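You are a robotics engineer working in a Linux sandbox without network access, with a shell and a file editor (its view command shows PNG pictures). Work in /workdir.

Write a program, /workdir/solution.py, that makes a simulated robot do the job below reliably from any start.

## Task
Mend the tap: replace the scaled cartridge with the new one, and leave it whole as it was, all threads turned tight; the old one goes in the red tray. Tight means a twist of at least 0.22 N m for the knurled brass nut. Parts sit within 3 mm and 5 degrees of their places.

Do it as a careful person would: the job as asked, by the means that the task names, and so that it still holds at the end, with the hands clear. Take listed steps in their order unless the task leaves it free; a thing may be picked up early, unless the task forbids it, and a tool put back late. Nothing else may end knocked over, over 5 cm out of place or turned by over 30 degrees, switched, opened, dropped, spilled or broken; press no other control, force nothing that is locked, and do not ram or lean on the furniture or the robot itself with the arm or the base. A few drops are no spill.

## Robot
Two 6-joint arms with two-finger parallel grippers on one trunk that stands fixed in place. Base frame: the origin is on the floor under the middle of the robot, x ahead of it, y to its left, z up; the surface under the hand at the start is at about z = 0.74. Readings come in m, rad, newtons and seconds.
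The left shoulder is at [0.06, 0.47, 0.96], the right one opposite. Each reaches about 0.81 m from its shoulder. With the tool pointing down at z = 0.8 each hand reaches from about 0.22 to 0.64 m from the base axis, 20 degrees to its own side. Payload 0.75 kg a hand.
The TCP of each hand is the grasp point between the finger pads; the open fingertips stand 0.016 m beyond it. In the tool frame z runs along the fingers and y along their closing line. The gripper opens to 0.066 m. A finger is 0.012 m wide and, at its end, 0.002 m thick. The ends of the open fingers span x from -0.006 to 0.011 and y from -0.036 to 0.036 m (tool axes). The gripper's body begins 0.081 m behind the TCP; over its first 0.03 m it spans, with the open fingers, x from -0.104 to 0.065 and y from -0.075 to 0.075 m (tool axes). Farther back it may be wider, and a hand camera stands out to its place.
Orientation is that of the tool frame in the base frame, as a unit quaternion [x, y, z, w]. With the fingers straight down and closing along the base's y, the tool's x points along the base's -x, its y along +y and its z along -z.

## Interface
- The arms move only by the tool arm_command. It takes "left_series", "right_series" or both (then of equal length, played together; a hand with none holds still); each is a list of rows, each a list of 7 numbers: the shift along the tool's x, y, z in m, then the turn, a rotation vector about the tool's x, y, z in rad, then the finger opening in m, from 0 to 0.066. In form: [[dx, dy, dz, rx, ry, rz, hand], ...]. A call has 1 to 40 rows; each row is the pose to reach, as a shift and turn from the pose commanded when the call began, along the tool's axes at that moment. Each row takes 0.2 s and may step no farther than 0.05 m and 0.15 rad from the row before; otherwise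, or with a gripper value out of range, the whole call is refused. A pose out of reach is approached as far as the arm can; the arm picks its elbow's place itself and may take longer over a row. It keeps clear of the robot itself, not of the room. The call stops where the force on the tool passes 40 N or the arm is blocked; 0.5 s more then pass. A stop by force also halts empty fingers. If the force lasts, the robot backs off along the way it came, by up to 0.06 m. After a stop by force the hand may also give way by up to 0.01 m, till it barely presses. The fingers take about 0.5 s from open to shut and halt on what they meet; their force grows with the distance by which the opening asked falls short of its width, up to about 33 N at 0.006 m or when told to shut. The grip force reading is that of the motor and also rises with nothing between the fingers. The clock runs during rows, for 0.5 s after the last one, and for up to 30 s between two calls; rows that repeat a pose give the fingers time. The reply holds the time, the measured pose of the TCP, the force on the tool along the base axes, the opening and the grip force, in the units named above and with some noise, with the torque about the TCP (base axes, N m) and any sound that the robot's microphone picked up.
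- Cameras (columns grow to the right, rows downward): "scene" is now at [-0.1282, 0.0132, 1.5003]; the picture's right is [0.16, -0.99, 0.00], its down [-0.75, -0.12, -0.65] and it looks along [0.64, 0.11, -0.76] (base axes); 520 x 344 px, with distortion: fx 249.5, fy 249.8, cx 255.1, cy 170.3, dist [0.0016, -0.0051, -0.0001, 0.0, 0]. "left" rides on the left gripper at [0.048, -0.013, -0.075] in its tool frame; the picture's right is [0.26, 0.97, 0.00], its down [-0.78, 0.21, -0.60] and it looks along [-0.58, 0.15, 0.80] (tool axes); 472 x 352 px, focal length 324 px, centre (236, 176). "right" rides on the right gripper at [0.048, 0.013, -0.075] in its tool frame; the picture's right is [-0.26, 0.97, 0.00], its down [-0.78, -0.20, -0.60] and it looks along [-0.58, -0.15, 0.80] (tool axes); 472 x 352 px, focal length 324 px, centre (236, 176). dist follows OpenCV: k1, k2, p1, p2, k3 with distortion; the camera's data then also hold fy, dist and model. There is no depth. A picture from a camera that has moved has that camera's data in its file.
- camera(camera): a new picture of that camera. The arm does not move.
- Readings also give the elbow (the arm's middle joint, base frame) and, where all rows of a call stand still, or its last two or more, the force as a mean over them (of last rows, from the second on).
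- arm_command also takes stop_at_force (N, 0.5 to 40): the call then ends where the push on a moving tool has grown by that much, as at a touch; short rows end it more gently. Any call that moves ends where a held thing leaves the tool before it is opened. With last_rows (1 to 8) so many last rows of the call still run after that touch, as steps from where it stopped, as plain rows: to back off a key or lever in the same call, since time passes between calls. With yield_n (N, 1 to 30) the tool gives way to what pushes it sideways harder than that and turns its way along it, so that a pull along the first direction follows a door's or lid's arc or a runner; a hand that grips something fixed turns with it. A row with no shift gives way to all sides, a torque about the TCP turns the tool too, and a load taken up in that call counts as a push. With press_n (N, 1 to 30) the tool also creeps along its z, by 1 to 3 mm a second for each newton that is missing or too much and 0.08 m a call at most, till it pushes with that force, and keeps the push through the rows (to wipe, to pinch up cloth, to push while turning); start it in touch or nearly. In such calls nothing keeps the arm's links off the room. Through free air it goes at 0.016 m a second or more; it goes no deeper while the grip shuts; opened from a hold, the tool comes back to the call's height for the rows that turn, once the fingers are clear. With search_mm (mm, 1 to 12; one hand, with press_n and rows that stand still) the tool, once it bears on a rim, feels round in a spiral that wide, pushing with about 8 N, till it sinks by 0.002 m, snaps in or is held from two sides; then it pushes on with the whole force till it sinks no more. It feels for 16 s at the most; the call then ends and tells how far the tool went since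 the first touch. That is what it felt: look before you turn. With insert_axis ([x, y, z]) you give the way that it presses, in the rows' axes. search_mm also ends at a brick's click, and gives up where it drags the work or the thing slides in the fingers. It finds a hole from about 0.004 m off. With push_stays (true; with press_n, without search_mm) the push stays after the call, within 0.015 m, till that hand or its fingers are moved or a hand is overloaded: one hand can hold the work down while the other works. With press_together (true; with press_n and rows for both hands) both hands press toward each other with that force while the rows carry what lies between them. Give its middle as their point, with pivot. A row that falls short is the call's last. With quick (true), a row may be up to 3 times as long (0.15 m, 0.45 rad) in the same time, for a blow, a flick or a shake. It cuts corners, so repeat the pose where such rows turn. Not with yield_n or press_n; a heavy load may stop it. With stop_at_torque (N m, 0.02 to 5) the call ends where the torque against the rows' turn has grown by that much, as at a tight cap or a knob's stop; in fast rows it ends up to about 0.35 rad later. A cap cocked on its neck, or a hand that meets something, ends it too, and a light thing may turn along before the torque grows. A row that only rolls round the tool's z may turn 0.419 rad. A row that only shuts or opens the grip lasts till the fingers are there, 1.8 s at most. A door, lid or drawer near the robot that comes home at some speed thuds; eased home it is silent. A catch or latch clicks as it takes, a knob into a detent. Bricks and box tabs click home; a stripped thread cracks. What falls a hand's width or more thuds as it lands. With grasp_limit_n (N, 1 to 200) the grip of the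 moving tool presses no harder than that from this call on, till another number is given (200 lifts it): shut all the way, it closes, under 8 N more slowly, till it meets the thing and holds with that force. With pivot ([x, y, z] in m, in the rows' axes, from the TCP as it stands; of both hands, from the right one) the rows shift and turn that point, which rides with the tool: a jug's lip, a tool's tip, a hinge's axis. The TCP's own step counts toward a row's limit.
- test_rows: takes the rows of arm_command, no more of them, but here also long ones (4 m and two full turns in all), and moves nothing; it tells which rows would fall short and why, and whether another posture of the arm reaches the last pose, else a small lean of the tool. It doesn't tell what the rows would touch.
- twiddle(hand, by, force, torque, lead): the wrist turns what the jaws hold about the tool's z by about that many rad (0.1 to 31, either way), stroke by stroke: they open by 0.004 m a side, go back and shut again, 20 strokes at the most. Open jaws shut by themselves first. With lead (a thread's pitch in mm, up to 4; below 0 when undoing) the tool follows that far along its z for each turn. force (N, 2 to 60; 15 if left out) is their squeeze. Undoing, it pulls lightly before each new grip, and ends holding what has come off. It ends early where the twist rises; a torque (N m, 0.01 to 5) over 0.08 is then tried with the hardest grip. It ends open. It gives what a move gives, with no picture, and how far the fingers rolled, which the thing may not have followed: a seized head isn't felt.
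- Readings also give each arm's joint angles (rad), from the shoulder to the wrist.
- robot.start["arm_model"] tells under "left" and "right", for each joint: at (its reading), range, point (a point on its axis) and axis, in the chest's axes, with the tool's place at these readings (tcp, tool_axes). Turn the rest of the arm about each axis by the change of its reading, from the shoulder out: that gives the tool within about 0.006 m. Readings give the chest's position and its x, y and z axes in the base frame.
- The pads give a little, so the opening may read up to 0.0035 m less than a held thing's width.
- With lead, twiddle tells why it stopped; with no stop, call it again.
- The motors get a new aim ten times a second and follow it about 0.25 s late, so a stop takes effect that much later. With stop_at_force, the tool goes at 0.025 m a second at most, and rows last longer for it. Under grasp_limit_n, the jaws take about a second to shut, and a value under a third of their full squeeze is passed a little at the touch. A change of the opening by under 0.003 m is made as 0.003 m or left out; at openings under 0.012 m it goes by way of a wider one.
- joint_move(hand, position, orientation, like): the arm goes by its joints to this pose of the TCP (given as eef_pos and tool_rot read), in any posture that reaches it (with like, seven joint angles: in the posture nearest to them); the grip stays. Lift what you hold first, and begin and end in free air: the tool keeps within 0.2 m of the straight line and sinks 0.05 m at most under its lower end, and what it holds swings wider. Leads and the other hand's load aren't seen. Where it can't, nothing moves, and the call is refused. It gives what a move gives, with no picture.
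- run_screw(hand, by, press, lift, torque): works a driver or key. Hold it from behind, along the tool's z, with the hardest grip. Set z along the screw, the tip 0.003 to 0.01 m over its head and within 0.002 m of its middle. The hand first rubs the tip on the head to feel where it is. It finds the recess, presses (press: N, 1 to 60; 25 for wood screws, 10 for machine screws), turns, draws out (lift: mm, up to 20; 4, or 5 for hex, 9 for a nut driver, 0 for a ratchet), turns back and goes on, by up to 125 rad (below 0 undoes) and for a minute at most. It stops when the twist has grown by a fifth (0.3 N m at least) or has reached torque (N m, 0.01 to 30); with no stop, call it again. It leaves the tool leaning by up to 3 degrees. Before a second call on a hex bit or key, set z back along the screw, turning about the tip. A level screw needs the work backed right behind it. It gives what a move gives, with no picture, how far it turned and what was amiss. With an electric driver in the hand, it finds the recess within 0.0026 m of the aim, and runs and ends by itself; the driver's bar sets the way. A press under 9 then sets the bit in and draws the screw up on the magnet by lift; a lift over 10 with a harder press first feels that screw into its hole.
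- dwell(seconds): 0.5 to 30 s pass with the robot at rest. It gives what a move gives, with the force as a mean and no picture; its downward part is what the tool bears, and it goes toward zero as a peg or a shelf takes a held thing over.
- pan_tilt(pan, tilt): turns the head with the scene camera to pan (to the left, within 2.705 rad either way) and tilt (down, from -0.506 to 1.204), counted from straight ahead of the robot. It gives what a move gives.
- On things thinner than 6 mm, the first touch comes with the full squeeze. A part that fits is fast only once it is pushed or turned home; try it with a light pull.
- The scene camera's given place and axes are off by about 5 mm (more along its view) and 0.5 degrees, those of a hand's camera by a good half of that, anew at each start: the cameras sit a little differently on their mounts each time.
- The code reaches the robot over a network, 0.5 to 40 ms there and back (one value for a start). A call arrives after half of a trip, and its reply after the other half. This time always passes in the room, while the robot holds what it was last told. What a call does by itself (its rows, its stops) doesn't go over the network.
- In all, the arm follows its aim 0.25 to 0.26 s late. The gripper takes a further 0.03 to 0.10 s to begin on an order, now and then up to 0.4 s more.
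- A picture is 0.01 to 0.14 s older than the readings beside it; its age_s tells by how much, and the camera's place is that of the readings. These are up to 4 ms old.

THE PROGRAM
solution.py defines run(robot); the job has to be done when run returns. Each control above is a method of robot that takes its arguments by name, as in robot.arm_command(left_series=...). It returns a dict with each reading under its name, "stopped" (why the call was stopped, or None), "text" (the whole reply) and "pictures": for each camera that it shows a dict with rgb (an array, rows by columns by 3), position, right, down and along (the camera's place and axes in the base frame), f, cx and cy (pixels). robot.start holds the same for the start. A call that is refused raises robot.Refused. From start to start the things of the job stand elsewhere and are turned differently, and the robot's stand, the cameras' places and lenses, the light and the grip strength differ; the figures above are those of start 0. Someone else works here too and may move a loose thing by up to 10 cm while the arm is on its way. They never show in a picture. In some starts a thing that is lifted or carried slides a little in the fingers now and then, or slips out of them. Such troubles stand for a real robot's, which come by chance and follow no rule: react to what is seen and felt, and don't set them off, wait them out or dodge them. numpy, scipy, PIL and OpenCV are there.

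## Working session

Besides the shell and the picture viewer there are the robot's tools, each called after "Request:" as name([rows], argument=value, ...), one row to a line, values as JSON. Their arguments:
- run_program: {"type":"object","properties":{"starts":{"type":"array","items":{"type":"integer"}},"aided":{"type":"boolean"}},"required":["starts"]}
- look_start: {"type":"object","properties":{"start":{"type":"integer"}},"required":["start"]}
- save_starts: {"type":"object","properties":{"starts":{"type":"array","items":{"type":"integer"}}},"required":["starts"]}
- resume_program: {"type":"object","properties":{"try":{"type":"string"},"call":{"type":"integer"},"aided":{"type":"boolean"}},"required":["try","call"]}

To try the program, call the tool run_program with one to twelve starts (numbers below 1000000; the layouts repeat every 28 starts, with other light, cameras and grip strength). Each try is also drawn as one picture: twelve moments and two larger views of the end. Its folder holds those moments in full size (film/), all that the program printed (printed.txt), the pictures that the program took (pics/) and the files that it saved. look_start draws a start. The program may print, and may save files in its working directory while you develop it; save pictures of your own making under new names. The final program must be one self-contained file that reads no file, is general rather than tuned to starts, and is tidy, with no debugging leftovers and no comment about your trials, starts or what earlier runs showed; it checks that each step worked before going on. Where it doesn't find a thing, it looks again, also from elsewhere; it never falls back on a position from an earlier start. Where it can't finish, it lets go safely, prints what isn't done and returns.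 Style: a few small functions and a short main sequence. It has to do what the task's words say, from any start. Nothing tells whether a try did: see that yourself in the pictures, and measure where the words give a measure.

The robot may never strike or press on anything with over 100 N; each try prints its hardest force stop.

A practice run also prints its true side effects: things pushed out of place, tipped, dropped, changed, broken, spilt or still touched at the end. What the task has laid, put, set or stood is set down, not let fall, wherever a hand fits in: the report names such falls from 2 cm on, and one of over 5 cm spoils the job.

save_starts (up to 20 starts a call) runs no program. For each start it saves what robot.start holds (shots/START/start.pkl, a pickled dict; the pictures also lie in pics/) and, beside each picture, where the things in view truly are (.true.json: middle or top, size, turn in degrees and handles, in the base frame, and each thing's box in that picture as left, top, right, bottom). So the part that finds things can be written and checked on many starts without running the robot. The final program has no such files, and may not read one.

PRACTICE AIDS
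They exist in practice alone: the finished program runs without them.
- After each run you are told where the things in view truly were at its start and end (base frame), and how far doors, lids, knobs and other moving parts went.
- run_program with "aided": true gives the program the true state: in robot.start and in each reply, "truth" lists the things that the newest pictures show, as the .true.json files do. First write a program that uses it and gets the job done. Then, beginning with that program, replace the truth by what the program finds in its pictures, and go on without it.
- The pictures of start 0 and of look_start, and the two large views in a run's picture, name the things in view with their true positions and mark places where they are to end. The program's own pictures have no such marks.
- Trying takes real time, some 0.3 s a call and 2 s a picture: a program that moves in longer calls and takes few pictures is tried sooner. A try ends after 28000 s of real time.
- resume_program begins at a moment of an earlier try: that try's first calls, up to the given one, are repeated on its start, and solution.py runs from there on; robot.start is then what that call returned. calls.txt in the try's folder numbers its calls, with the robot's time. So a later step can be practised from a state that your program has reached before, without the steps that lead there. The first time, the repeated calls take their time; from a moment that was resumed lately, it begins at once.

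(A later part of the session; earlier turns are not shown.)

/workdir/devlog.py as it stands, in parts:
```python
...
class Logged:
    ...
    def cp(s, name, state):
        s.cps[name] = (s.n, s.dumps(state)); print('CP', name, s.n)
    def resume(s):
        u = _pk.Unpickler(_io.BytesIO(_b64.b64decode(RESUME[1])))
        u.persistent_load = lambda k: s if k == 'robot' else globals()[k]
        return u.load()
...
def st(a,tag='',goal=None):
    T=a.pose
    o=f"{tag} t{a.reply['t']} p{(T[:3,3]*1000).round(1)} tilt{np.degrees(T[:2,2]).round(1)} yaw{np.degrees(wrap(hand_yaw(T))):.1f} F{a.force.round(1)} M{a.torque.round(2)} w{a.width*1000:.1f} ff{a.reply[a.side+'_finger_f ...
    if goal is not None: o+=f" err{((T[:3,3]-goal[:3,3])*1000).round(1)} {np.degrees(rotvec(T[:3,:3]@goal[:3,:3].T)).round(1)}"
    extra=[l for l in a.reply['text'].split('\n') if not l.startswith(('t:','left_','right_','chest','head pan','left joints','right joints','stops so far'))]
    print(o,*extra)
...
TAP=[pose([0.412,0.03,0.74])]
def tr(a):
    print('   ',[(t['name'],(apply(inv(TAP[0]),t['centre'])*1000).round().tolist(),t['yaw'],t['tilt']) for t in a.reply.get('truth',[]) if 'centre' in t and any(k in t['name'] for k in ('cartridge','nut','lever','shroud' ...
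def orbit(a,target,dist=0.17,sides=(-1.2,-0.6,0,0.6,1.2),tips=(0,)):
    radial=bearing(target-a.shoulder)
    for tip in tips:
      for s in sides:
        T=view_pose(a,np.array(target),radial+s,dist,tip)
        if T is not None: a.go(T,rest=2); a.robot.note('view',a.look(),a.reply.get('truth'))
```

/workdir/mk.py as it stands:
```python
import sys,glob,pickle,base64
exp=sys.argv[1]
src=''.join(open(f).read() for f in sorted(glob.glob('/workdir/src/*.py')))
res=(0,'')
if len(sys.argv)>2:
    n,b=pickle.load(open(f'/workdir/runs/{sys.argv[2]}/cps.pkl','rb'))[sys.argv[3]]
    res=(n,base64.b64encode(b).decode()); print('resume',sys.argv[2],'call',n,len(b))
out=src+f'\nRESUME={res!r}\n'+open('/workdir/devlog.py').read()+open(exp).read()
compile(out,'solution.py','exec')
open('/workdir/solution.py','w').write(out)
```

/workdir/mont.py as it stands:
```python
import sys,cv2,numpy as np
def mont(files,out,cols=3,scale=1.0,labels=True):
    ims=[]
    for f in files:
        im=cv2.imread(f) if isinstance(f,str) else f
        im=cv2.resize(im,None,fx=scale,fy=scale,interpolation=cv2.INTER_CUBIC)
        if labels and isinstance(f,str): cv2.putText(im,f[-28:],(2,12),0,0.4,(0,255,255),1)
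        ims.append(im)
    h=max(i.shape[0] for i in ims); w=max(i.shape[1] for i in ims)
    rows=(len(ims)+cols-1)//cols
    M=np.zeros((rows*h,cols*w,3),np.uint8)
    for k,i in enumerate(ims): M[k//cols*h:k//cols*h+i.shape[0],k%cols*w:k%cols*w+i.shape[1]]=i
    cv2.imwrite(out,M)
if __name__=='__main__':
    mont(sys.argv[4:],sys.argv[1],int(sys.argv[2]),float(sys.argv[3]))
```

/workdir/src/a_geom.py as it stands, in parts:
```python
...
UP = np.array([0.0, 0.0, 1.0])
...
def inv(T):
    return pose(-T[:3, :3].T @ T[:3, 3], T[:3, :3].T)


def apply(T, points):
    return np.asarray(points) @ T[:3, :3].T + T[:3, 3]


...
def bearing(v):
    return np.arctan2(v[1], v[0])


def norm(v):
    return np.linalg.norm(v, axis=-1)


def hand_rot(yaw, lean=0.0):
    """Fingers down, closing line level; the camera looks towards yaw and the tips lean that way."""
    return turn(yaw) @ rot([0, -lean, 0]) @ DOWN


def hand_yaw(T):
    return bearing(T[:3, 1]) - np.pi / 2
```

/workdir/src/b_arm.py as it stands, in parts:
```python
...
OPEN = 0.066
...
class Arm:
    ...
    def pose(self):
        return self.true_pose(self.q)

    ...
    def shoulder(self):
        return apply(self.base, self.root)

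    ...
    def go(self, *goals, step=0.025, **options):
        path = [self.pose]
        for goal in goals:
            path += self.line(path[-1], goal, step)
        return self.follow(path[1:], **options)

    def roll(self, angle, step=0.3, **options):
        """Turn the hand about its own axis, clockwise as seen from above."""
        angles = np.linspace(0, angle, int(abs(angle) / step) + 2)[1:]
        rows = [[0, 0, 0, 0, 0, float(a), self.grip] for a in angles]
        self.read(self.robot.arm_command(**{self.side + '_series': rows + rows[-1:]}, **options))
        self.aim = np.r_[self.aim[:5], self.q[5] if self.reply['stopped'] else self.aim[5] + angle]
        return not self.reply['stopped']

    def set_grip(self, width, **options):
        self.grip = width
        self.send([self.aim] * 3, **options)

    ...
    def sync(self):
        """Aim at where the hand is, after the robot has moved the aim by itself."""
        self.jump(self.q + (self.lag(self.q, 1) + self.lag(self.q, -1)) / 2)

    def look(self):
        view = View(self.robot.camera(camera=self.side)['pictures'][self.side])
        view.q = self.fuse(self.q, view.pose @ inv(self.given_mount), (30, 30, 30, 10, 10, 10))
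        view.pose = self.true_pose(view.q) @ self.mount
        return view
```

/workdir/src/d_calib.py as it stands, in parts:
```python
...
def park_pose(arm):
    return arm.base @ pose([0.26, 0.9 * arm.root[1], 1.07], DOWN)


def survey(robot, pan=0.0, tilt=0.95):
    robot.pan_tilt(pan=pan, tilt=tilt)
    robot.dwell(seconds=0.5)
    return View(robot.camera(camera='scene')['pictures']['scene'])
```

View /workdir/v/a.png

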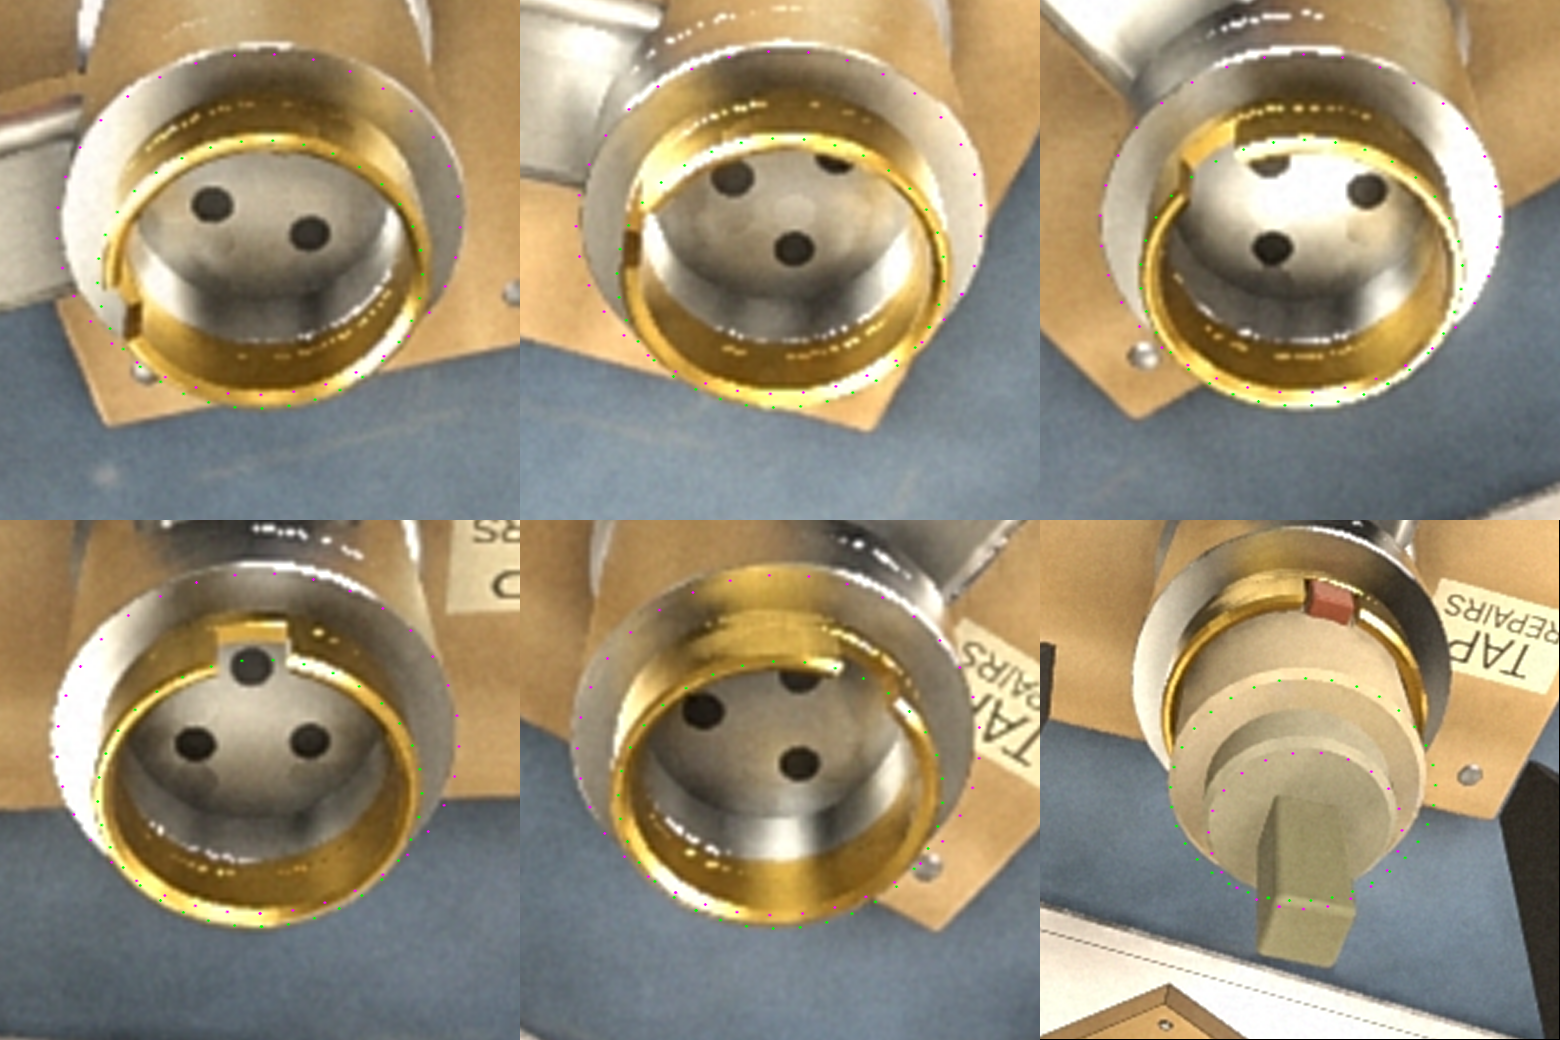

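```bash
cd /workdir && cat >> devlog.py <<'EOF'
def thing(a,name):
    t=[t for t in a.reply.get('truth',[]) if t['name']==name and 'centre' in t]
    return ((apply(inv(TAP[0]),t[0]['centre'])*1000).round().tolist(),t[0]['yaw'],t[0]['tilt']) if t else None
EOF
cat > exp2.py <<'EOF'
def main(robot):
    arms=robot.resume(); a=min(arms,key=lambda a:norm(a.shoulder[:2]))
    R0=hand_rot(0); R=hand_rot(np.radians(165)); c=np.array([-0.1234,-0.0336,0])
    a.go(pose([-0.12,0,0.2],R0))
    orbit(a,c+0.04*UP,0.2,(-2.4,-1.6,-0.8,0,0.8,1.6,2.4))
    a.grip=0.03
    a.go(pose(c+0.15*UP,R)); a.look()
    G=pose(c+0.10*UP,R); a.go(G); a.look()
    G=pose(c+0.067*UP,R); a.go(G,step=0.01); st(a,'down',G); a.look()
    a.set_grip(0); st(a,'shut'); a.look()
    a.go(pose(c+0.17*UP,R)); a.look(); print(thing(a,'new cartridge'))
    a.go(pose([0,0,0.175],R0)); a.look(); st(a,'over'); print(thing(a,'new cartridge'))
    robot.cp('new_held',arms)
    for z in np.arange(0.155,0.10,-0.004):
        G=pose([0,0,z],R0); a.go(G,rest=2); st(a,'push',G); print('      ',thing(a,'new cartridge'))
        if a.force[2]>28: break
    a.look()
    a.set_grip(0.03); st(a,'open'); a.sync(); a.go(pose([0,0,0.16],R0)); a.look(); st(a,'up'); tr(a)
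    robot.cp('new_in',arms)
EOF
python3 mk.py exp2.py 016_start0 parked
```

```text
resume 016_start0 call 189 8904
```

Request:
resume_program(try="016_start0", call=189, aided=true)

```text
start 0: the program ran to its end; ended at 319 s after 46 calls; force stops 0; side effects: none; picture: runs/019_start0/film.png
truly, at the start (base frame, m): new cartridge middle [0.29, -0.004, 0.774], turned 75.0 degrees; chrome shroud middle [0.412, 0.03, 0.831], turned -90.0 degrees; tap lever middle [0.378, 0.03, 0.866], turned -90.0 degrees; red tray top [0.349, 0.229, 0.744], turned -123.0 degrees; red tray middle [0.349, 0.229, 0.752], turned -123.0 degrees; leaflet middle [0.634, 0.014, 0.873], turned -97.0 degrees
truly, at the end (base frame, m): new cartridge middle [0.411, 0.029, 0.834], turned -90.0 degrees; knurled brass nut middle [0.415, 0.34, 0.756], turned -87.0 degrees; chrome shroud middle [0.27, 0.113, 0.761], turned -90.0 degrees; tap lever middle [0.473, 0.213, 0.752], turned -180.0 degrees; scaled cartridge middle [0.348, 0.231, 0.778], turned -90.0 degrees; red tray top [0.35, 0.229, 0.744], turned -123.0 degrees; leaflet middle [0.634, 0.014, 0.873], turned -97.0 degrees; red tray middle [0.35, 0.229, 0.752], turned -123.0 degrees
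0, 1)
push t303.8 p[  0.9  -0.5 145. ] tilt[ 0.2 -0.2] yaw-0.0 F[ 14.9 -17.8   2.7] M[ 0.32  0.21 -0.04] w7.8 ff33.0 err[ 0.9 -0.5  2. ] [-0.2 -0.2 -0. ]
       ([-2.0, 0.0, 112.0], -90.0, 1)
push t304.9 p[  0.9  -0.6 140.6] tilt[ 0.3 -0.3] yaw-0.0 F[ 4.  -3.7  7.8] M[ 0.31  0.29 -0.04] w7.8 ff33.0 err[ 0.9 -0.6  1.6] [-0.3 -0.3 -0. ]
       ([-2.0, 0.0, 108.0], -90.0, 1)
push t306.0 p[  0.7  -0.5 138.1] tilt[ 0.3 -0.4] yaw-0.0 F[ 2.3 -2.8  7.2] M[0.33 0.33 0.01] w7.8 ff33.3 err[ 0.7 -0.5  3.1] [-0.4 -0.3 -0. ]
       ([-2.0, 0.0, 105.0], -90.0, 1)
push t307.1 p[  0.6  -0.4 133.6] tilt[ 0.3 -0.3] yaw-0.0 F[-11.8  14.6   2.4] M[-0.3  -0.17 -0.01] w7.8 ff33.2 err[ 0.6 -0.4  2.6] [-0.3 -0.3 -0. ]
       ([-2.0, 0.0, 101.0], -90.0, 1)
push t308.2 p[  0.7  -0.5 131.2] tilt[ 0.2 -0.2] yaw-0.0 F[-5.8  8.5  5. ] M[0.21 0.16 0.01] w7.8 ff33.2 err[ 0.7 -0.5  4.2] [-0.2 -0.2 -0. ]
       ([-2.0, 0.0, 98.0], -90.0, 1)
push t309.4 p[  0.8  -1.  128.2] tilt[ 0.1 -0.2] yaw-0.0 F[ 2.  -0.7  8. ] M[ 0.28  0.3  -0.03] w7.8 ff32.8 err[ 0.8 -1.   5.2] [-0.2 -0.1 -0. ]
       ([-2.0, 0.0, 95.0], -90.0, 1)
push t310.5 p[  1.7  -1.  126.8] tilt[ 0.4 -0.4] yaw-0.0 F[ 8.3 -9.6 17.8] M[ 0.28  0.39 -0.01] w7.8 ff33.2 err[ 1.7 -1.   7.8] [-0.4 -0.4 -0. ]
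       ([-1.0, 0.0, 94.0], -90.0, 0)
push t311.6 p[  1.8  -0.9 126.8] tilt[ 0.5 -0.4] yaw-0.0 F[ 4.4 -5.5 17.6] M[ 0.37  0.38 -0.01] w7.8 ff33.6 err[ 1.8 -0.9 11.8] [-0.4 -0.5 -0. ]
       ([-1.0, 0.0, 94.0], -90.0, 0)
push t312.7 p[  1.9  -1.1 126.7] tilt[ 0.6 -0.6] yaw-0.0 F[ 5.2 -4.5 22.3] M[ 0.39  0.37 -0.03] w7.8 ff32.6 err[ 1.9 -1.1 15.7] [-0.6 -0.6 -0. ]
       ([-1.0, -1.0, 94.0], -90.0, 0)
push t313.8 p[  1.9  -1.2 126.7] tilt[ 0.7 -0.6] yaw-0.0 F[ 3.4 -1.7 24.7] M[ 0.51  0.43 -0.03] w7.8 ff32.5 err[ 1.9 -1.2 19.7] [-0.6 -0.7 -0. ]
       ([-1.0, -1.0, 94.0], -90.0, 0)
push t314.9 p[  2.1  -1.2 126.4] tilt[ 0.7 -0.8] yaw-0.0 F[ 2.   0.4 27.8] M[ 0.54  0.4  -0.02] w7.8 ff33.2 err[ 2.1 -1.2 23.4] [-0.8 -0.7 -0. ]
       ([-1.0, -1.0, 94.0], -90.0, 0)
open t317.1 p[  1.9  -0.6 126.6] tilt[ 0.7 -0.7] yaw0.1 F[-6.8  9.9 -2.6] M[-0.29 -0.14 -0.03] w30.0 ff0.1
up t318.9 p[ -0.4   0.5 158.8] tilt[-0.1  0.1] yaw0.1 F[ 1.1 -0.5 -5.1] M[-0.22 -0.21 -0.02] w30.0 ff0.0
    [('new cartridge', [-1.0, -1.0, 94.0], -90.0, 0), ('knurled brass nut', [3.0, 310.0, 16.0], -87.0, 0), ('chrome shroud', [-142.0, 83.0, 21.0], -90.0, 0), ('tap lever', [61.0, 183.0, 12.0], -180.0, 0), ('scaled cartridge', [-64.0, 201.0, 38.0], -90.0, 0)]
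CP new_in 235
```

```bash
cd /workdir && cut -c1-200 runs/019_start0/printed.txt;  python3 mont.py v/a.png 4 0.85 $(ls runs/019_start0/pics/*.png | grep -v 000_)
```

```text
down t289.7 p[-122.6  -34.6   68.3] tilt[ 0.2 -0.2] yaw164.9 F[ 2.3 -1.6  3.2] M[0.28 0.11 0.  ] w30.0 ff0.1 err[ 0.8 -1.   1.3] [-0.2 -0.2 -0.1]
shut t291.1 p[-122.8  -34.7   67.7] tilt[ 0.1 -0.3] yaw164.9 F[ 2.7 -6.4  5.3] M[ 0.34  0.04 -0.03] w7.8 ff33.0
([-123.0, -32.0, 135.0], 75.0, 0)
over t299.3 p[  0.5   0.5 174.5] tilt[-0.1  0.1] yaw-0.0 F[-13.9  16.5  -4.6] M[-0.2  -0.17 -0.03] w7.8 ff32.8
([-2.0, 1.0, 142.0], -90.0, 1)
CP new_held 216
push t300.5 p[  1.    0.2 155.9] tilt[ 0.1 -0. ] yaw0.1 F[ 15.7 -18.5   0.5] M[ 0.22  0.18 -0.03] w7.8 ff33.4 err[1.  0.2 0.9] [-0.  -0.1  0.1]
       ([-2.0, 0.0, 123.0], -90.0, 1)
push t301.6 p[  0.9  -0.1 153.5] tilt[ 0.1 -0.1] yaw-0.0 F[ 13.1 -14.9   0.7] M[ 0.24  0.18 -0.02] w7.8 ff33.3 err[ 0.9 -0.1  2.5] [-0.1 -0.1 -0. ]
       ([-2.0, 0.0, 121.0], -90.0, 1)
push t302.7 p[  0.3  -0.6 146.9] tilt[-0.2 -0.1] yaw-0.0 F[ 1.6 -1.9  3.3] M[0.24 0.11 0.  ] w7.8 ff33.4 err[ 0.3 -0.6 -0.1] [-0.1  0.2 -0. ]
       ([-2.0, 0.0, 114.0], -90.0, 1)
push t303.8 p[  0.9  -0.5 145. ] tilt[ 0.2 -0.2] yaw-0.0 F[ 14.9 -17.8   2.7] M[ 0.32  0.21 -0.04] w7.8 ff33.0 err[ 0.9 -0.5  2. ] [-0.2 -0.2 -0. ]
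       ([-2.0, 0.0, 112.0], -90.0, 1)
push t304.9 p[  0.9  -0.6 140.6] tilt[ 0.3 -0.3] yaw-0.0 F[ 4.  -3.7  7.8] M[ 0.31  0.29 -0.04] w7.8 ff33.0 err[ 0.9 -0.6  1.6] [-0.3 -0.3 -0. ]
       ([-2.0, 0.0, 108.0], -90.0, 1)
push t306.0 p[  0.7  -0.5 138.1] tilt[ 0.3 -0.4] yaw-0.0 F[ 2.3 -2.8  7.2] M[0.33 0.33 0.01] w7.8 ff33.3 err[ 0.7 -0.5  3.1] [-0.4 -0.3 -0. ]
       ([-2.0, 0.0, 105.0], -90.0, 1)
push t307.1 p[  0.6  -0.4 133.6] tilt[ 0.3 -0.3] yaw-0.0 F[-11.8  14.6   2.4] M[-0.3  -0.17 -0.01] w7.8 ff33.2 err[ 0.6 -0.4  2.6] [-0.3 -0.3 -0. ]
       ([-2.0, 0.0, 101.0], -90.0, 1)
push t308.2 p[  0.7  -0.5 131.2] tilt[ 0.2 -0.2] yaw-0.0 F[-5.8  8.5  5. ] M[0.21 0.16 0.01] w7.8 ff33.2 err[ 0.7 -0.5  4.2] [-0.2 -0.2 -0. ]
       ([-2.0, 0.0, 98.0], -90.0, 1)
push t309.4 p[  0.8  -1.  128.2] tilt[ 0.1 -0.2] yaw-0.0 F[ 2.  -0.7  8. ] M[ 0.28  0.3  -0.03] w7.8 ff32.8 err[ 0.8 -1.   5.2] [-0.2 -0.1 -0. ]
       ([-2.0, 0.0, 95.0], -90.0, 1)
push t310.5 p[  1.7  -1.  126.8] tilt[ 0.4 -0.4] yaw-0.0 F[ 8.3 -9.6 17.8] M[ 0.28  0.39 -0.01] w7.8 ff33.2 err[ 1.7 -1.   7.8] [-0.4 -0.4 -0. ]
       ([-1.0, 0.0, 94.0], -90.0, 0)
push t311.6 p[  1.8  -0.9 126.8] tilt[ 0.5 -0.4] yaw-0.0 F[ 4.4 -5.5 17.6] M[ 0.37  0.38 -0.01] w7.8 ff33.6 err[ 1.8 -0.9 11.8] [-0.4 -0.5 -0. ]
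       ([-1.0, 0.0, 94.0], -90.0, 0)
push t312.7 p[  1.9  -1.1 126.7] tilt[ 0.6 -0.6] yaw-0.0 F[ 5.2 -4.5 22.3] M[ 0.39  0.37 -0.03] w7.8 ff32.6 err[ 1.9 -1.1 15.7] [-0.6 -0.6 -0. ]
       ([-1.0, -1.0, 94.0], -90.0, 0)
push t313.8 p[  1.9  -1.2 126.7] tilt[ 0.7 -0.6] yaw-0.0 F[ 3.4 -1.7 24.7] M[ 0.51  0.43 -0.03] w7.8 ff32.5 err[ 1.9 -1.2 19.7] [-0.6 -0.7 -0. ]
       ([-1.0, -1.0, 94.0], -90.0, 0)
push t314.9 p[  2.1  -1.2 126.4] tilt[ 0.7 -0.8] yaw-0.0 F[ 2.   0.4 27.8] M[ 0.54  0.4  -0.02] w7.8 ff33.2 err[ 2.1 -1.2 23.4] [-0.8 -0.7 -0. ]
       ([-1.0, -1.0, 94.0], -90.0, 0)
open t317.1 p[  1.9  -0.6 126.6] tilt[ 0.7 -0.7] yaw0.1 F[-6.8  9.9 -2.6] M[-0.29 -0.14 -0.03] w30.0 ff0.1
up t318.9 p[ -0.4   0.5 158.8] tilt[-0.1  0.1] yaw0.1 F[ 1.1 -0.5 -5.1] M[-0.22 -0.21 -0.02] w30.0 ff0.0
    [('new cartridge', [-1.0, -1.0, 94.0], -90.0, 0), ('knurled brass nut', [3.0, 310.0, 16.0], -87.0, 0), ('chrome shroud', [-142.0, 83.0, 21.0], -90.0, 0), ('tap lever', [61.0, 183.0, 12.0], -180.0,
CP new_in 235
```

View /workdir/v/a.png

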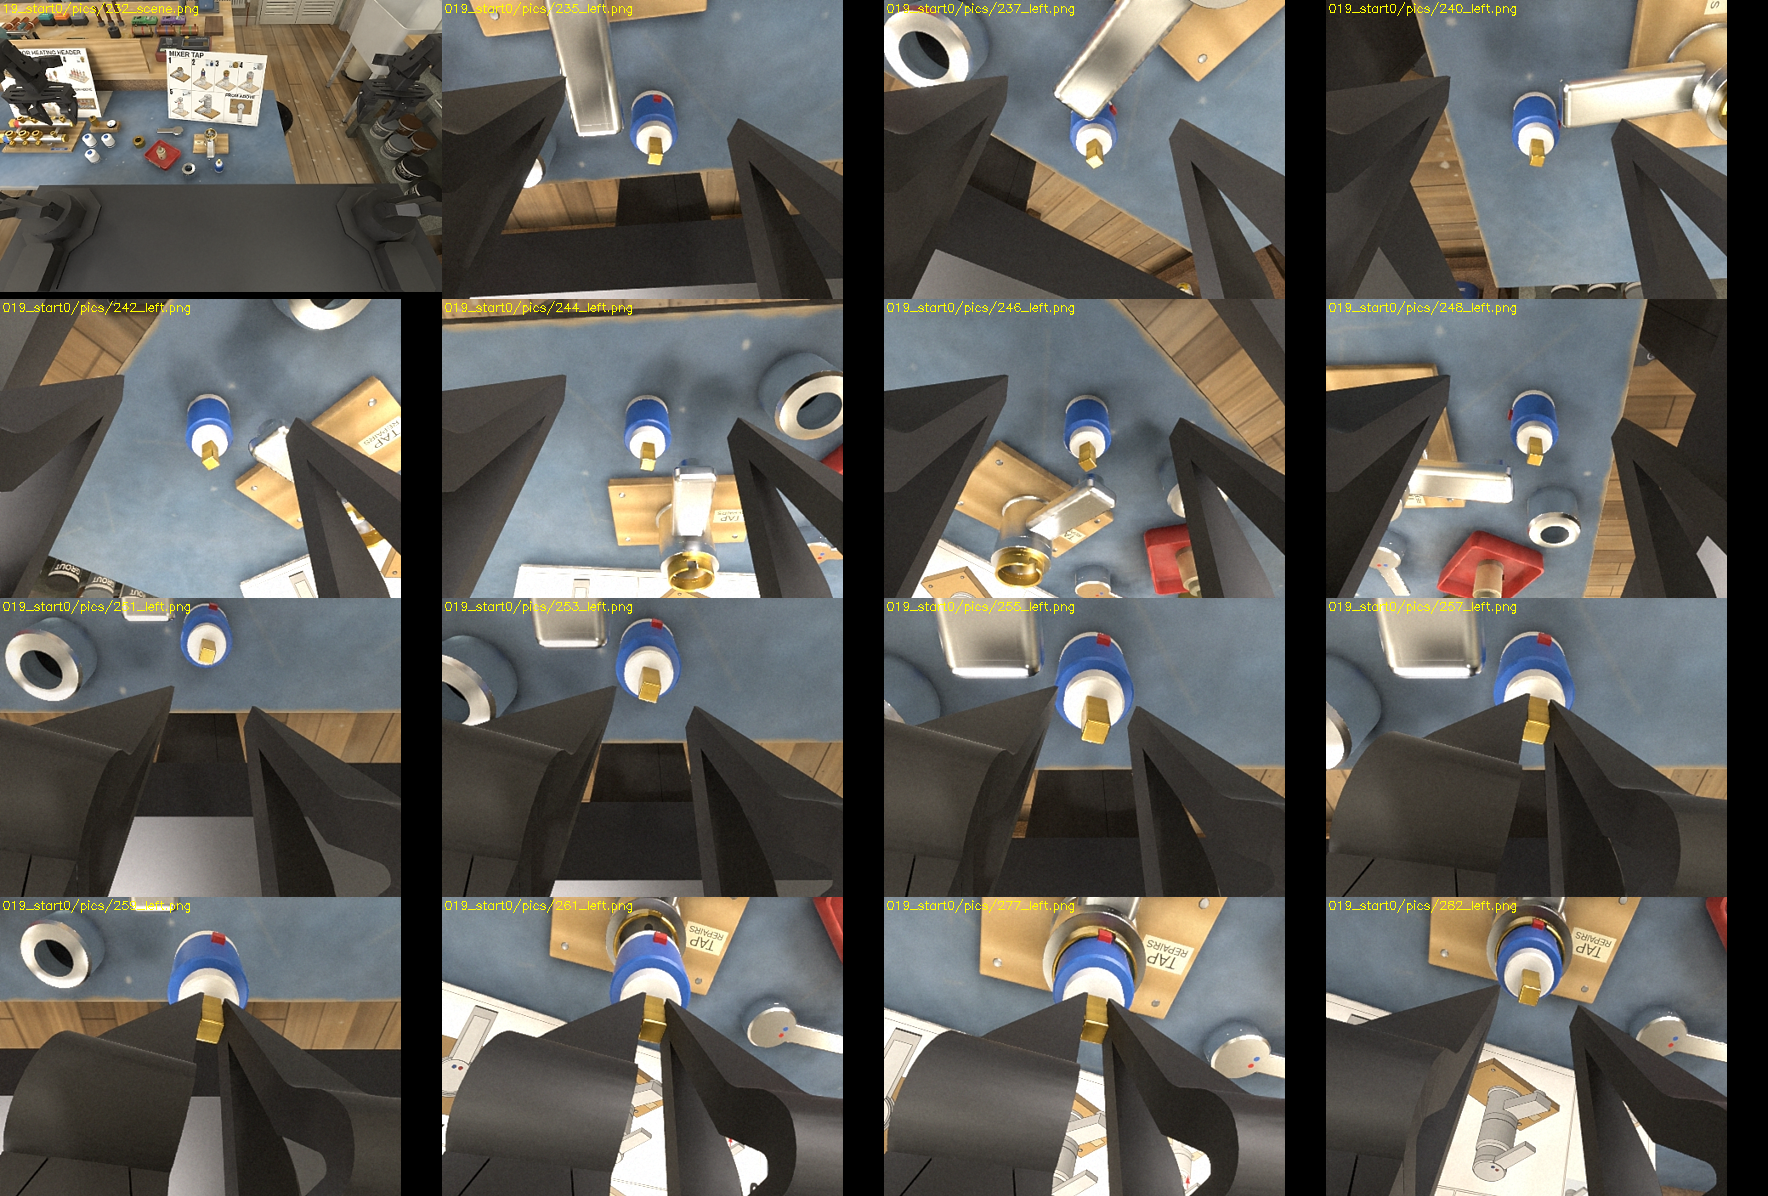

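```bash
cd /workdir && cat > exp2.py <<'EOF'
def main(robot):
    arms=robot.resume(); a=min(arms,key=lambda a:norm(a.shoulder[:2]))
    R0=hand_rot(0); c=np.array([0.003,0.310,0]); N='knurled brass nut'
    a.grip=OPEN
    a.go(pose([0,0,0.18],R0),pose(c+0.18*UP,R0))
    orbit(a,c+0.02*UP,0.2,(-1.2,0,1.2))
    G=pose(c+0.08*UP,R0); a.go(G); a.look()
    G=pose(c+0.024*UP,R0); a.go(G,step=0.01); st(a,'down',G); a.look()
    a.set_grip(0); st(a,'shut'); a.look()
    R=hand_rot(bearing(-a.shoulder)+2.6)
    a.go(pose(c+0.17*UP,R0),pose([0,0,0.17],R)); a.look(); st(a,'over'); print(thing(a,N))
    robot.cp('nut_held',arms)
    a.go(pose([0,0,0.12],R),step=0.008); st(a,'low'); a.look()
    for z in np.arange(0.112,0.09,-0.003):
        G=pose([0,0,z],R); a.go(G,rest=2); st(a,'push',G); print('      ',thing(a,N))
        if a.force[2]>10: break
    for k in range(5):
        for j in range(5):
            ok=a.roll(1.04,0.1,stop_at_torque=0.3); st(a,'roll'); print('      ',thing(a,N))
            if not ok: break
        if not ok: break
        a.set_grip(0.06); a.roll(-2.6-a.q[5]); 
        G=pose([0,0,0.098],hand_rot(hand_yaw(a.pose))); a.go(G); st(a,'cen',G)
        a.set_grip(0); st(a,'shut')
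    robot.cp('nut_stop',arms)
    for j in range(8):
        a.roll(0.03,0.1); st(a,'more'); print('      ',thing(a,N))
        if abs(a.torque[2])>0.5: break
    a.set_grip(0.06); a.sync(); a.go(pose([0,0,0.17],a.pose[:3,:3]),pose([0,0,0.17],R0)); a.look(); st(a,'up'); tr(a)
    robot.cp('nut_on',arms)
EOF
python3 mk.py exp2.py 019_start0 new_in
```

```text
resume 019_start0 call 235 8654
```

Request:
resume_program(try="019_start0", call=235, aided=true)

```text
start 0: the program ran to its end; ended at 437 s after 59 calls; force stops 0; side effects: none; picture: runs/020_start0/film.png
truly, at the start (base frame, m): new cartridge middle [0.29, -0.004, 0.774], turned 75.0 degrees; chrome shroud middle [0.412, 0.03, 0.831], turned -90.0 degrees; tap lever middle [0.378, 0.03, 0.866], turned -90.0 degrees; red tray top [0.349, 0.229, 0.744], turned -123.0 degrees; red tray middle [0.349, 0.229, 0.752], turned -123.0 degrees; leaflet middle [0.634, 0.014, 0.873], turned -97.0 degrees
truly, at the end (base frame, m): new cartridge middle [0.411, 0.03, 0.834], turned -90.0 degrees; knurled brass nut middle [0.412, 0.03, 0.828], turned 9.0 degrees; chrome shroud middle [0.27, 0.113, 0.761], turned -90.0 degrees; tap lever middle [0.473, 0.213, 0.752], turned -180.0 degrees; scaled cartridge middle [0.348, 0.231, 0.778], turned -90.0 degrees; red tray top [0.35, 0.229, 0.744], turned -123.0 degrees; leaflet middle [0.634, 0.014, 0.873], turned -97.0 degrees; red tray middle [0.35, 0.229, 0.752], turned -123.0 degrees
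 ff32.8
roll t397.3 p[ 0.9 -0.9 99.7] tilt[ 0.1 -0.2] yaw35.2 F[ 0.9 -2.3 -0.6] M[-0.38 -0.37  0.08] w45.9 ff32.4
       ([0.0, 0.0, 90.0], 76.0, 0)
roll t400.2 p[ 1.  -0.6 99.5] tilt[ 0.1 -0.2] yaw-24.7 F[ 0.5 -2.   0. ] M[-0.05 -0.29  0.05] w45.6 ff32.9
       ([0.0, 0.0, 90.0], 16.0, 0)
roll t403.1 p[ 1.1 -0.5 99.5] tilt[ 0.1 -0.2] yaw-84.1 F[ 1.3 -2.3 -1.4] M[-0.06 -0.21  0.08] w45.6 ff32.6
       ([0.0, 0.0, 90.0], -43.0, 0)
roll t406.0 p[  1.5  -0.5 100.1] tilt[ 0.2 -0.2] yaw-143.7 F[  7.9 -10.    0.2] M[-0.08 -0.18  0.06] w45.6 ff31.9
       ([0.0, 0.0, 89.0], -101.0, 0)
roll t408.9 p[  1.3  -0.9 100.1] tilt[ 0.2 -0.3] yaw156.7 F[ 2.  -3.7 -5.2] M[0.24 0.11 0.1 ] w45.6 ff32.3
       ([0.0, 0.0, 89.0], -160.0, 0)
cen t415.4 p[  0.9  -0.6 101.3] tilt[ 0.1 -0.2] yaw95.5 F[ 5.8 -6.7 -2.9] M[ 0.18  0.11 -0.03] w59.6 ff0.0 err[ 0.9 -0.6  3.3] [-0.2 -0.1  0.2]
shut t416.8 p[  1.   -1.4 101.5] tilt[ 0.3 -0.5] yaw95.5 F[-7.5  8.8 -6.1] M[-0.22 -0.25 -0.02] w46.2 ff33.1
roll t419.6 p[  0.1  -1.5 101.2] tilt[ 0.2 -0.4] yaw36.3 F[ 3.3 -3.  -3.2] M[-0.35 -0.06  0.1 ] w46.2 ff33.2
       ([0.0, 0.0, 89.0], 141.0, 0)
roll t422.6 p[  0.1  -0.6 101. ] tilt[ 0.1 -0.3] yaw-23.1 F[ 10.3 -11.7   0.1] M[0.02 0.24 0.03] w46.2 ff32.9
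       ([0.0, 0.0, 89.0], 82.0, 0)
roll t425.5 p[  0.9   0.1 101.1] tilt[ 0.1 -0.4] yaw-82.5 F[ 2.1 -2.9  0.5] M[-0.22  0.3   0.09] w46.2 ff33.3
       ([0.0, 0.0, 88.0], 23.0, 0)
roll t427.3 p[  1.2   0.1 101.5] tilt[ 0.2 -0.4] yaw-105.4 F[ 7.7 -9.5  3.8] M[ 0.38  0.28 -0.29] w45.6 ff31.2 stopped in row 5 (left hand): the torque grew by the amount asked; the commanded pose is now the measured one
       ([0.0, 0.0, 88.0], 9.0, 0)
CP nut_stop 287
more t428.2 p[  1.2   0.1 101.5] tilt[ 0.2 -0.4] yaw-105.4 F[-9.   9.6  0. ] M[-0.37 -0.35  0.02] w45.6 ff31.1
       ([0.0, 0.0, 88.0], 9.0, 0)
more t429.1 p[  1.2   0.  101.6] tilt[ 0.3 -0.4] yaw-105.5 F[-8.6  9.5  1.1] M[-0.29 -0.24  0.48] w45.6 ff31.4
       ([0.0, 0.0, 88.0], 9.0, 0)
more t430.0 p[  1.3   0.6 101.6] tilt[ 0.2 -0.3] yaw-106.9 F[-8.2  9.4 -0.1] M[-0.23 -0.17  0.58] w45.6 ff30.9
       ([0.0, 0.0, 88.0], 9.0, 0)
up t436.8 p[ -0.5  -1.6 175.9] tilt[ 0.3 -0.3] yaw-0.3 F[  8.7 -10.3  -0.6] M[ 0.14 -0.02 -0.02] w59.6 ff0.0
    [('new cartridge', [-1.0, 0.0, 94.0], -90.0, 0), ('knurled brass nut', [0.0, 0.0, 88.0], 9.0, 0), ('chrome shroud', [-142.0, 83.0, 21.0], -90.0, 0), ('tap lever', [61.0, 183.0, 12.0], -180.0, 0), ('scaled cartridge', [-64.0, 201.0, 38.0], -90.0, 0)]
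CP nut_on 294
```

```bash
cd /workdir && cut -c1-220 runs/020_start0/printed.txt
```

```text
down t335.9 p[  4.6 309.1  25.4] tilt[ 0.3 -0.1] yaw0.2 F[ 2.6 -0.7  4.9] M[0.08 0.27 0.05] w65.8 ff0.2 err[ 1.6 -0.9  1.4] [-0.1 -0.3  0.2]
shut t337.3 p[  4.4 309.2  25.2] tilt[ 0.2 -0.1] yaw0.2 F[-3.3  0.2  5.5] M[-0.04 -0.02 -0.02] w45.9 ff33.4
over t342.0 p[ -0.2   0.2 168.9] tilt[-0.5  0.1] yaw97.8 F[-14.   17.8  -5.1] M[-0.26 -0.13 -0.02] w45.6 ff33.0
([-1.0, -1.0, 155.0], 9.0, 1)
CP nut_held 250
low t344.2 p[  0.9  -1.1 120.6] tilt[-0.2 -0.1] yaw97.8 F[ 2.3 -3.   3.3] M[ 0.23  0.17 -0.03] w45.6 ff32.5
push t345.3 p[  0.3  -0.8 114. ] tilt[ 0.1 -0.1] yaw97.9 F[ 12.7 -15.7  -2. ] M[0.22 0.22 0.  ] w45.6 ff32.5 err[ 0.3 -0.8  2. ] [-0.1 -0.1 -0.1]
       ([0.0, -2.0, 100.0], 9.0, 2)
push t346.4 p[  0.4  -1.2 109.1] tilt[ 0.2 -0.2] yaw97.9 F[ 2.8 -2.2  3.4] M[ 0.22  0.21 -0.01] w45.6 ff32.1 err[ 0.4 -1.2  0.1] [-0.2 -0.2 -0.1]
       ([-1.0, 0.0, 95.0], 8.0, 1)
push t347.5 p[  1.   -1.4 106.6] tilt[ 0.3 -0.3] yaw98.0 F[ 5.4 -7.1  7.8] M[ 0.24  0.45 -0.09] w45.6 ff32.4 err[ 1.  -1.4  0.6] [-0.3 -0.3 -0.1]
       ([0.0, 0.0, 93.0], 9.0, 0)
push t348.6 p[  1.2  -1.4 106.5] tilt[ 0.2 -0.4] yaw98.0 F[ 5.3 -7.3 11.1] M[ 0.25  0.04 -0.08] w45.6 ff32.2 err[ 1.2 -1.4  3.5] [-0.4 -0.2  0. ]
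       ([0.0, 0.0, 93.0], 9.0, 0)
roll t351.5 p[  0.4  -1.4 105.8] tilt[ 0.1 -0.4] yaw39.1 F[  8.5 -11.4  14. ] M[0.38 0.39 0.1 ] w45.6 ff32.1
       ([0.0, 0.0, 92.0], -50.0, 0)
roll t354.4 p[  0.3  -0.6 105.7] tilt[-0.  -0.4] yaw-20.5 F[ 1.3 -1.3 12.1] M[-0.16  0.01  0.05] w45.4 ff32.0
       ([0.0, 0.0, 92.0], -110.0, 0)
roll t357.4 p[  1.    0.1 105.2] tilt[-0.1 -0.4] yaw-80.2 F[ 7.8 -9.1 12.2] M[0.28 0.46 0.06] w45.4 ff32.6
       ([0.0, 0.0, 92.0], -170.0, 0)
roll t360.3 p[  1.6  -0.2 105. ] tilt[ 0.1 -0.4] yaw-139.6 F[-4.5  5.5  7.8] M[ 0.06 -0.19  0.04] w45.6 ff32.5
       ([0.0, 0.0, 92.0], 131.0, 0)
roll t363.3 p[  1.8  -0.8 104.5] tilt[ 0.1 -0.4] yaw160.7 F[-6.8  6.6  4.2] M[-0.24 -0.23  0.06] w45.4 ff32.4
       ([0.0, 0.0, 92.0], 71.0, 0)
cen t370.2 p[ 1.  -0.3 99.3] tilt[-0.  -0.1] yaw95.5 F[ 3.4 -2.   5.7] M[ 0.2   0.23 -0.01] w59.4 ff0.1 err[ 1.  -0.3  1.3] [-0.1  0.   0.1]
shut t371.5 p[ 0.9 -0.4 98.5] tilt[-0.  -0.1] yaw95.5 F[ 7.5 -7.3 10. ] M[ 0.23  0.34 -0.03] w45.6 ff33.2
roll t374.4 p[ 1.3 -0.4 98.2] tilt[ 0.1 -0.2] yaw36.3 F[ 11.5 -12.1  12.5] M[0.33 0.45 0.04] w45.6 ff32.9
       ([0.0, 0.0, 91.0], 12.0, 0)
roll t377.4 p[ 1.3 -1.  97.8] tilt[ 0.3 -0.2] yaw-23.0 F[ 10.  -12.   11.4] M[0.18 0.29 0.06] w45.6 ff32.9
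       ([0.0, 0.0, 91.0], -47.0, 0)
roll t380.3 p[ 0.8 -1.2 97.6] tilt[ 0.3 -0.1] yaw-82.7 F[-9.3 13.   1. ] M[-0.45  0.18  0.07] w45.6 ff33.6
       ([0.0, 0.0, 91.0], -106.0, 0)
roll t383.2 p[ 0.7 -1.2 96.9] tilt[ 0.4 -0.2] yaw-142.4 F[ 10.3 -13.3  10.6] M[0.3  0.27 0.05] w45.6 ff33.1
       ([0.0, 0.0, 91.0], -166.0, 0)
roll t386.1 p[ 0.5 -0.9 96.5] tilt[ 0.2 -0.2] yaw158.0 F[ 2.4 -2.3  5.8] M[-0.37  0.05  0.07] w45.6 ff33.1
       ([0.0, 0.0, 90.0], 135.0, 0)
cen t393.0 p[ 1.1 -0.8 99.7] tilt[ 0.2 -0.2] yaw94.6 F[ 12.2 -15.5  -2.6] M[0.21 0.21 0.06] w59.6 ff0.0 err[ 1.1 -0.8  1.7] [-0.2 -0.2  0. ]
shut t394.4 p[ 1.  -0.9 99.9] tilt[ 0.1 -0.3] yaw94.5 F[  7.  -11.1   0.6] M[-0.02 -0.25  0.  ] w45.9 ff32.8
roll t397.3 p[ 0.9 -0.9 99.7] tilt[ 0.1 -0.2] yaw35.2 F[ 0.9 -2.3 -0.6] M[-0.38 -0.37  0.08] w45.9 ff32.4
       ([0.0, 0.0, 90.0], 76.0, 0)
roll t400.2 p[ 1.  -0.6 99.5] tilt[ 0.1 -0.2] yaw-24.7 F[ 0.5 -2.   0. ] M[-0.05 -0.29  0.05] w45.6 ff32.9
       ([0.0, 0.0, 90.0], 16.0, 0)
roll t403.1 p[ 1.1 -0.5 99.5] tilt[ 0.1 -0.2] yaw-84.1 F[ 1.3 -2.3 -1.4] M[-0.06 -0.21  0.08] w45.6 ff32.6
       ([0.0, 0.0, 90.0], -43.0, 0)
roll t406.0 p[  1.5  -0.5 100.1] tilt[ 0.2 -0.2] yaw-143.7 F[  7.9 -10.    0.2] M[-0.08 -0.18  0.06] w45.6 ff31.9
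       ([0.0, 0.0, 89.0], -101.0, 0)
roll t408.9 p[  1.3  -0.9 100.1] tilt[ 0.2 -0.3] yaw156.7 F[ 2.  -3.7 -5.2] M[0.24 0.11 0.1 ] w45.6 ff32.3
       ([0.0, 0.0, 89.0], -160.0, 0)
cen t415.4 p[  0.9  -0.6 101.3] tilt[ 0.1 -0.2] yaw95.5 F[ 5.8 -6.7 -2.9] M[ 0.18  0.11 -0.03] w59.6 ff0.0 err[ 0.9 -0.6  3.3] [-0.2 -0.1  0.2]
shut t416.8 p[  1.   -1.4 101.5] tilt[ 0.3 -0.5] yaw95.5 F[-7.5  8.8 -6.1] M[-0.22 -0.25 -0.02] w46.2 ff33.1
roll t419.6 p[  0.1  -1.5 101.2] tilt[ 0.2 -0.4] yaw36.3 F[ 3.3 -3.  -3.2] M[-0.35 -0.06  0.1 ] w46.2 ff33.2
       ([0.0, 0.0, 89.0], 141.0, 0)
roll t422.6 p[  0.1  -0.6 101. ] tilt[ 0.1 -0.3] yaw-23.1 F[ 10.3 -11.7   0.1] M[0.02 0.24 0.03] w46.2 ff32.9
       ([0.0, 0.0, 89.0], 82.0, 0)
roll t425.5 p[  0.9   0.1 101.1] tilt[ 0.1 -0.4] yaw-82.5 F[ 2.1 -2.9  0.5] M[-0.22  0.3   0.09] w46.2 ff33.3
       ([0.0, 0.0, 88.0], 23.0, 0)
roll t427.3 p[  1.2   0.1 101.5] tilt[ 0.2 -0.4] yaw-105.4 F[ 7.7 -9.5  3.8] M[ 0.38  0.28 -0.29] w45.6 ff31.2 stopped in row 5 (left hand): the torque grew by the amount asked; the commanded pose is now the measured one
       ([0.0, 0.0, 88.0], 9.0, 0)
CP nut_stop 287
more t428.2 p[  1.2   0.1 101.5] tilt[ 0.2 -0.4] yaw-105.4 F[-9.   9.6  0. ] M[-0.37 -0.35  0.02] w45.6 ff31.1
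       ([0.0, 0.0, 88.0], 9.0, 0)
more t429.1 p[  1.2   0.  101.6] tilt[ 0.3 -0.4] yaw-105.5 F[-8.6  9.5  1.1] M[-0.29 -0.24  0.48] w45.6 ff31.4
       ([0.0, 0.0, 88.0], 9.0, 0)
more t430.0 p[  1.3   0.6 101.6] tilt[ 0.2 -0.3] yaw-106.9 F[-8.2  9.4 -0.1] M[-0.23 -0.17  0.58] w45.6 ff30.9
       ([0.0, 0.0, 88.0], 9.0, 0)
up t436.8 p[ -0.5  -1.6 175.9] tilt[ 0.3 -0.3] yaw-0.3 F[  8.7 -10.3  -0.6] M[ 0.14 -0.02 -0.02] w59.6 ff0.0
    [('new cartridge', [-1.0, 0.0, 94.0], -90.0, 0), ('knurled brass nut', [0.0, 0.0, 88.0], 9.0, 0), ('chrome shroud', [-142.0, 83.0, 21.0], -90.0, 0), ('tap lever', [61.0, 183.0, 12.0], -180.0, 0), ('scaled cartridge',
CP nut_on 294
```

```bash
cd /workdir && cat > exp2.py <<'EOF'
def main(robot):
    arms=robot.resume(); a=min(arms,key=lambda a:norm(a.shoulder[:2]))
    a.sync()
    R0=hand_rot(0)
    for N,c,R,h,z1 in (('chrome shroud',np.array([-0.142,0.083,0]),R0,0.030,0.070),('tap lever',np.array([0.0615,0.149,0]),hand_rot(-np.pi/2),0.019,0.113)):
        a.grip=OPEN
        a.go(pose([0,0,0.18],R0),pose(c+0.18*UP,R))
        orbit(a,c+0.02*UP,0.2,(-1.2,0,1.2))
        G=pose(c+0.1*UP,R); a.go(G); a.look()
        G=pose(c+h*UP,R); a.go(G,step=0.01); st(a,'down',G); a.look()
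        a.set_grip(0); st(a,'shut'); a.look()
        a.go(pose(c+0.175*UP,R),pose([0,0,0.175],R0)); a.look(); st(a,'over'); print(thing(a,N))
        robot.cp(N[-5:]+'_held',arms)
        a.go(pose([0,0,z1+h+0.02],R0),step=0.006); st(a,'low'); a.look()
        for z in z1+h+np.arange(0.016,-0.03,-0.003):
            G=pose([0,0,z],R0); a.go(G,rest=2); st(a,'push',G); print('      ',thing(a,N))
            if a.force[2]>28: break
        a.look()
        a.set_grip(OPEN); a.sync(); a.go(pose([0,0,0.18],R0)); a.look(); st(a,'up'); tr(a)
        robot.cp(N[-5:]+'_on',arms)
    a.go(park_pose(a)); survey(robot)
EOF
python3 mk.py exp2.py 020_start0 nut_on
```

```text
resume 020_start0 call 294 8655
```

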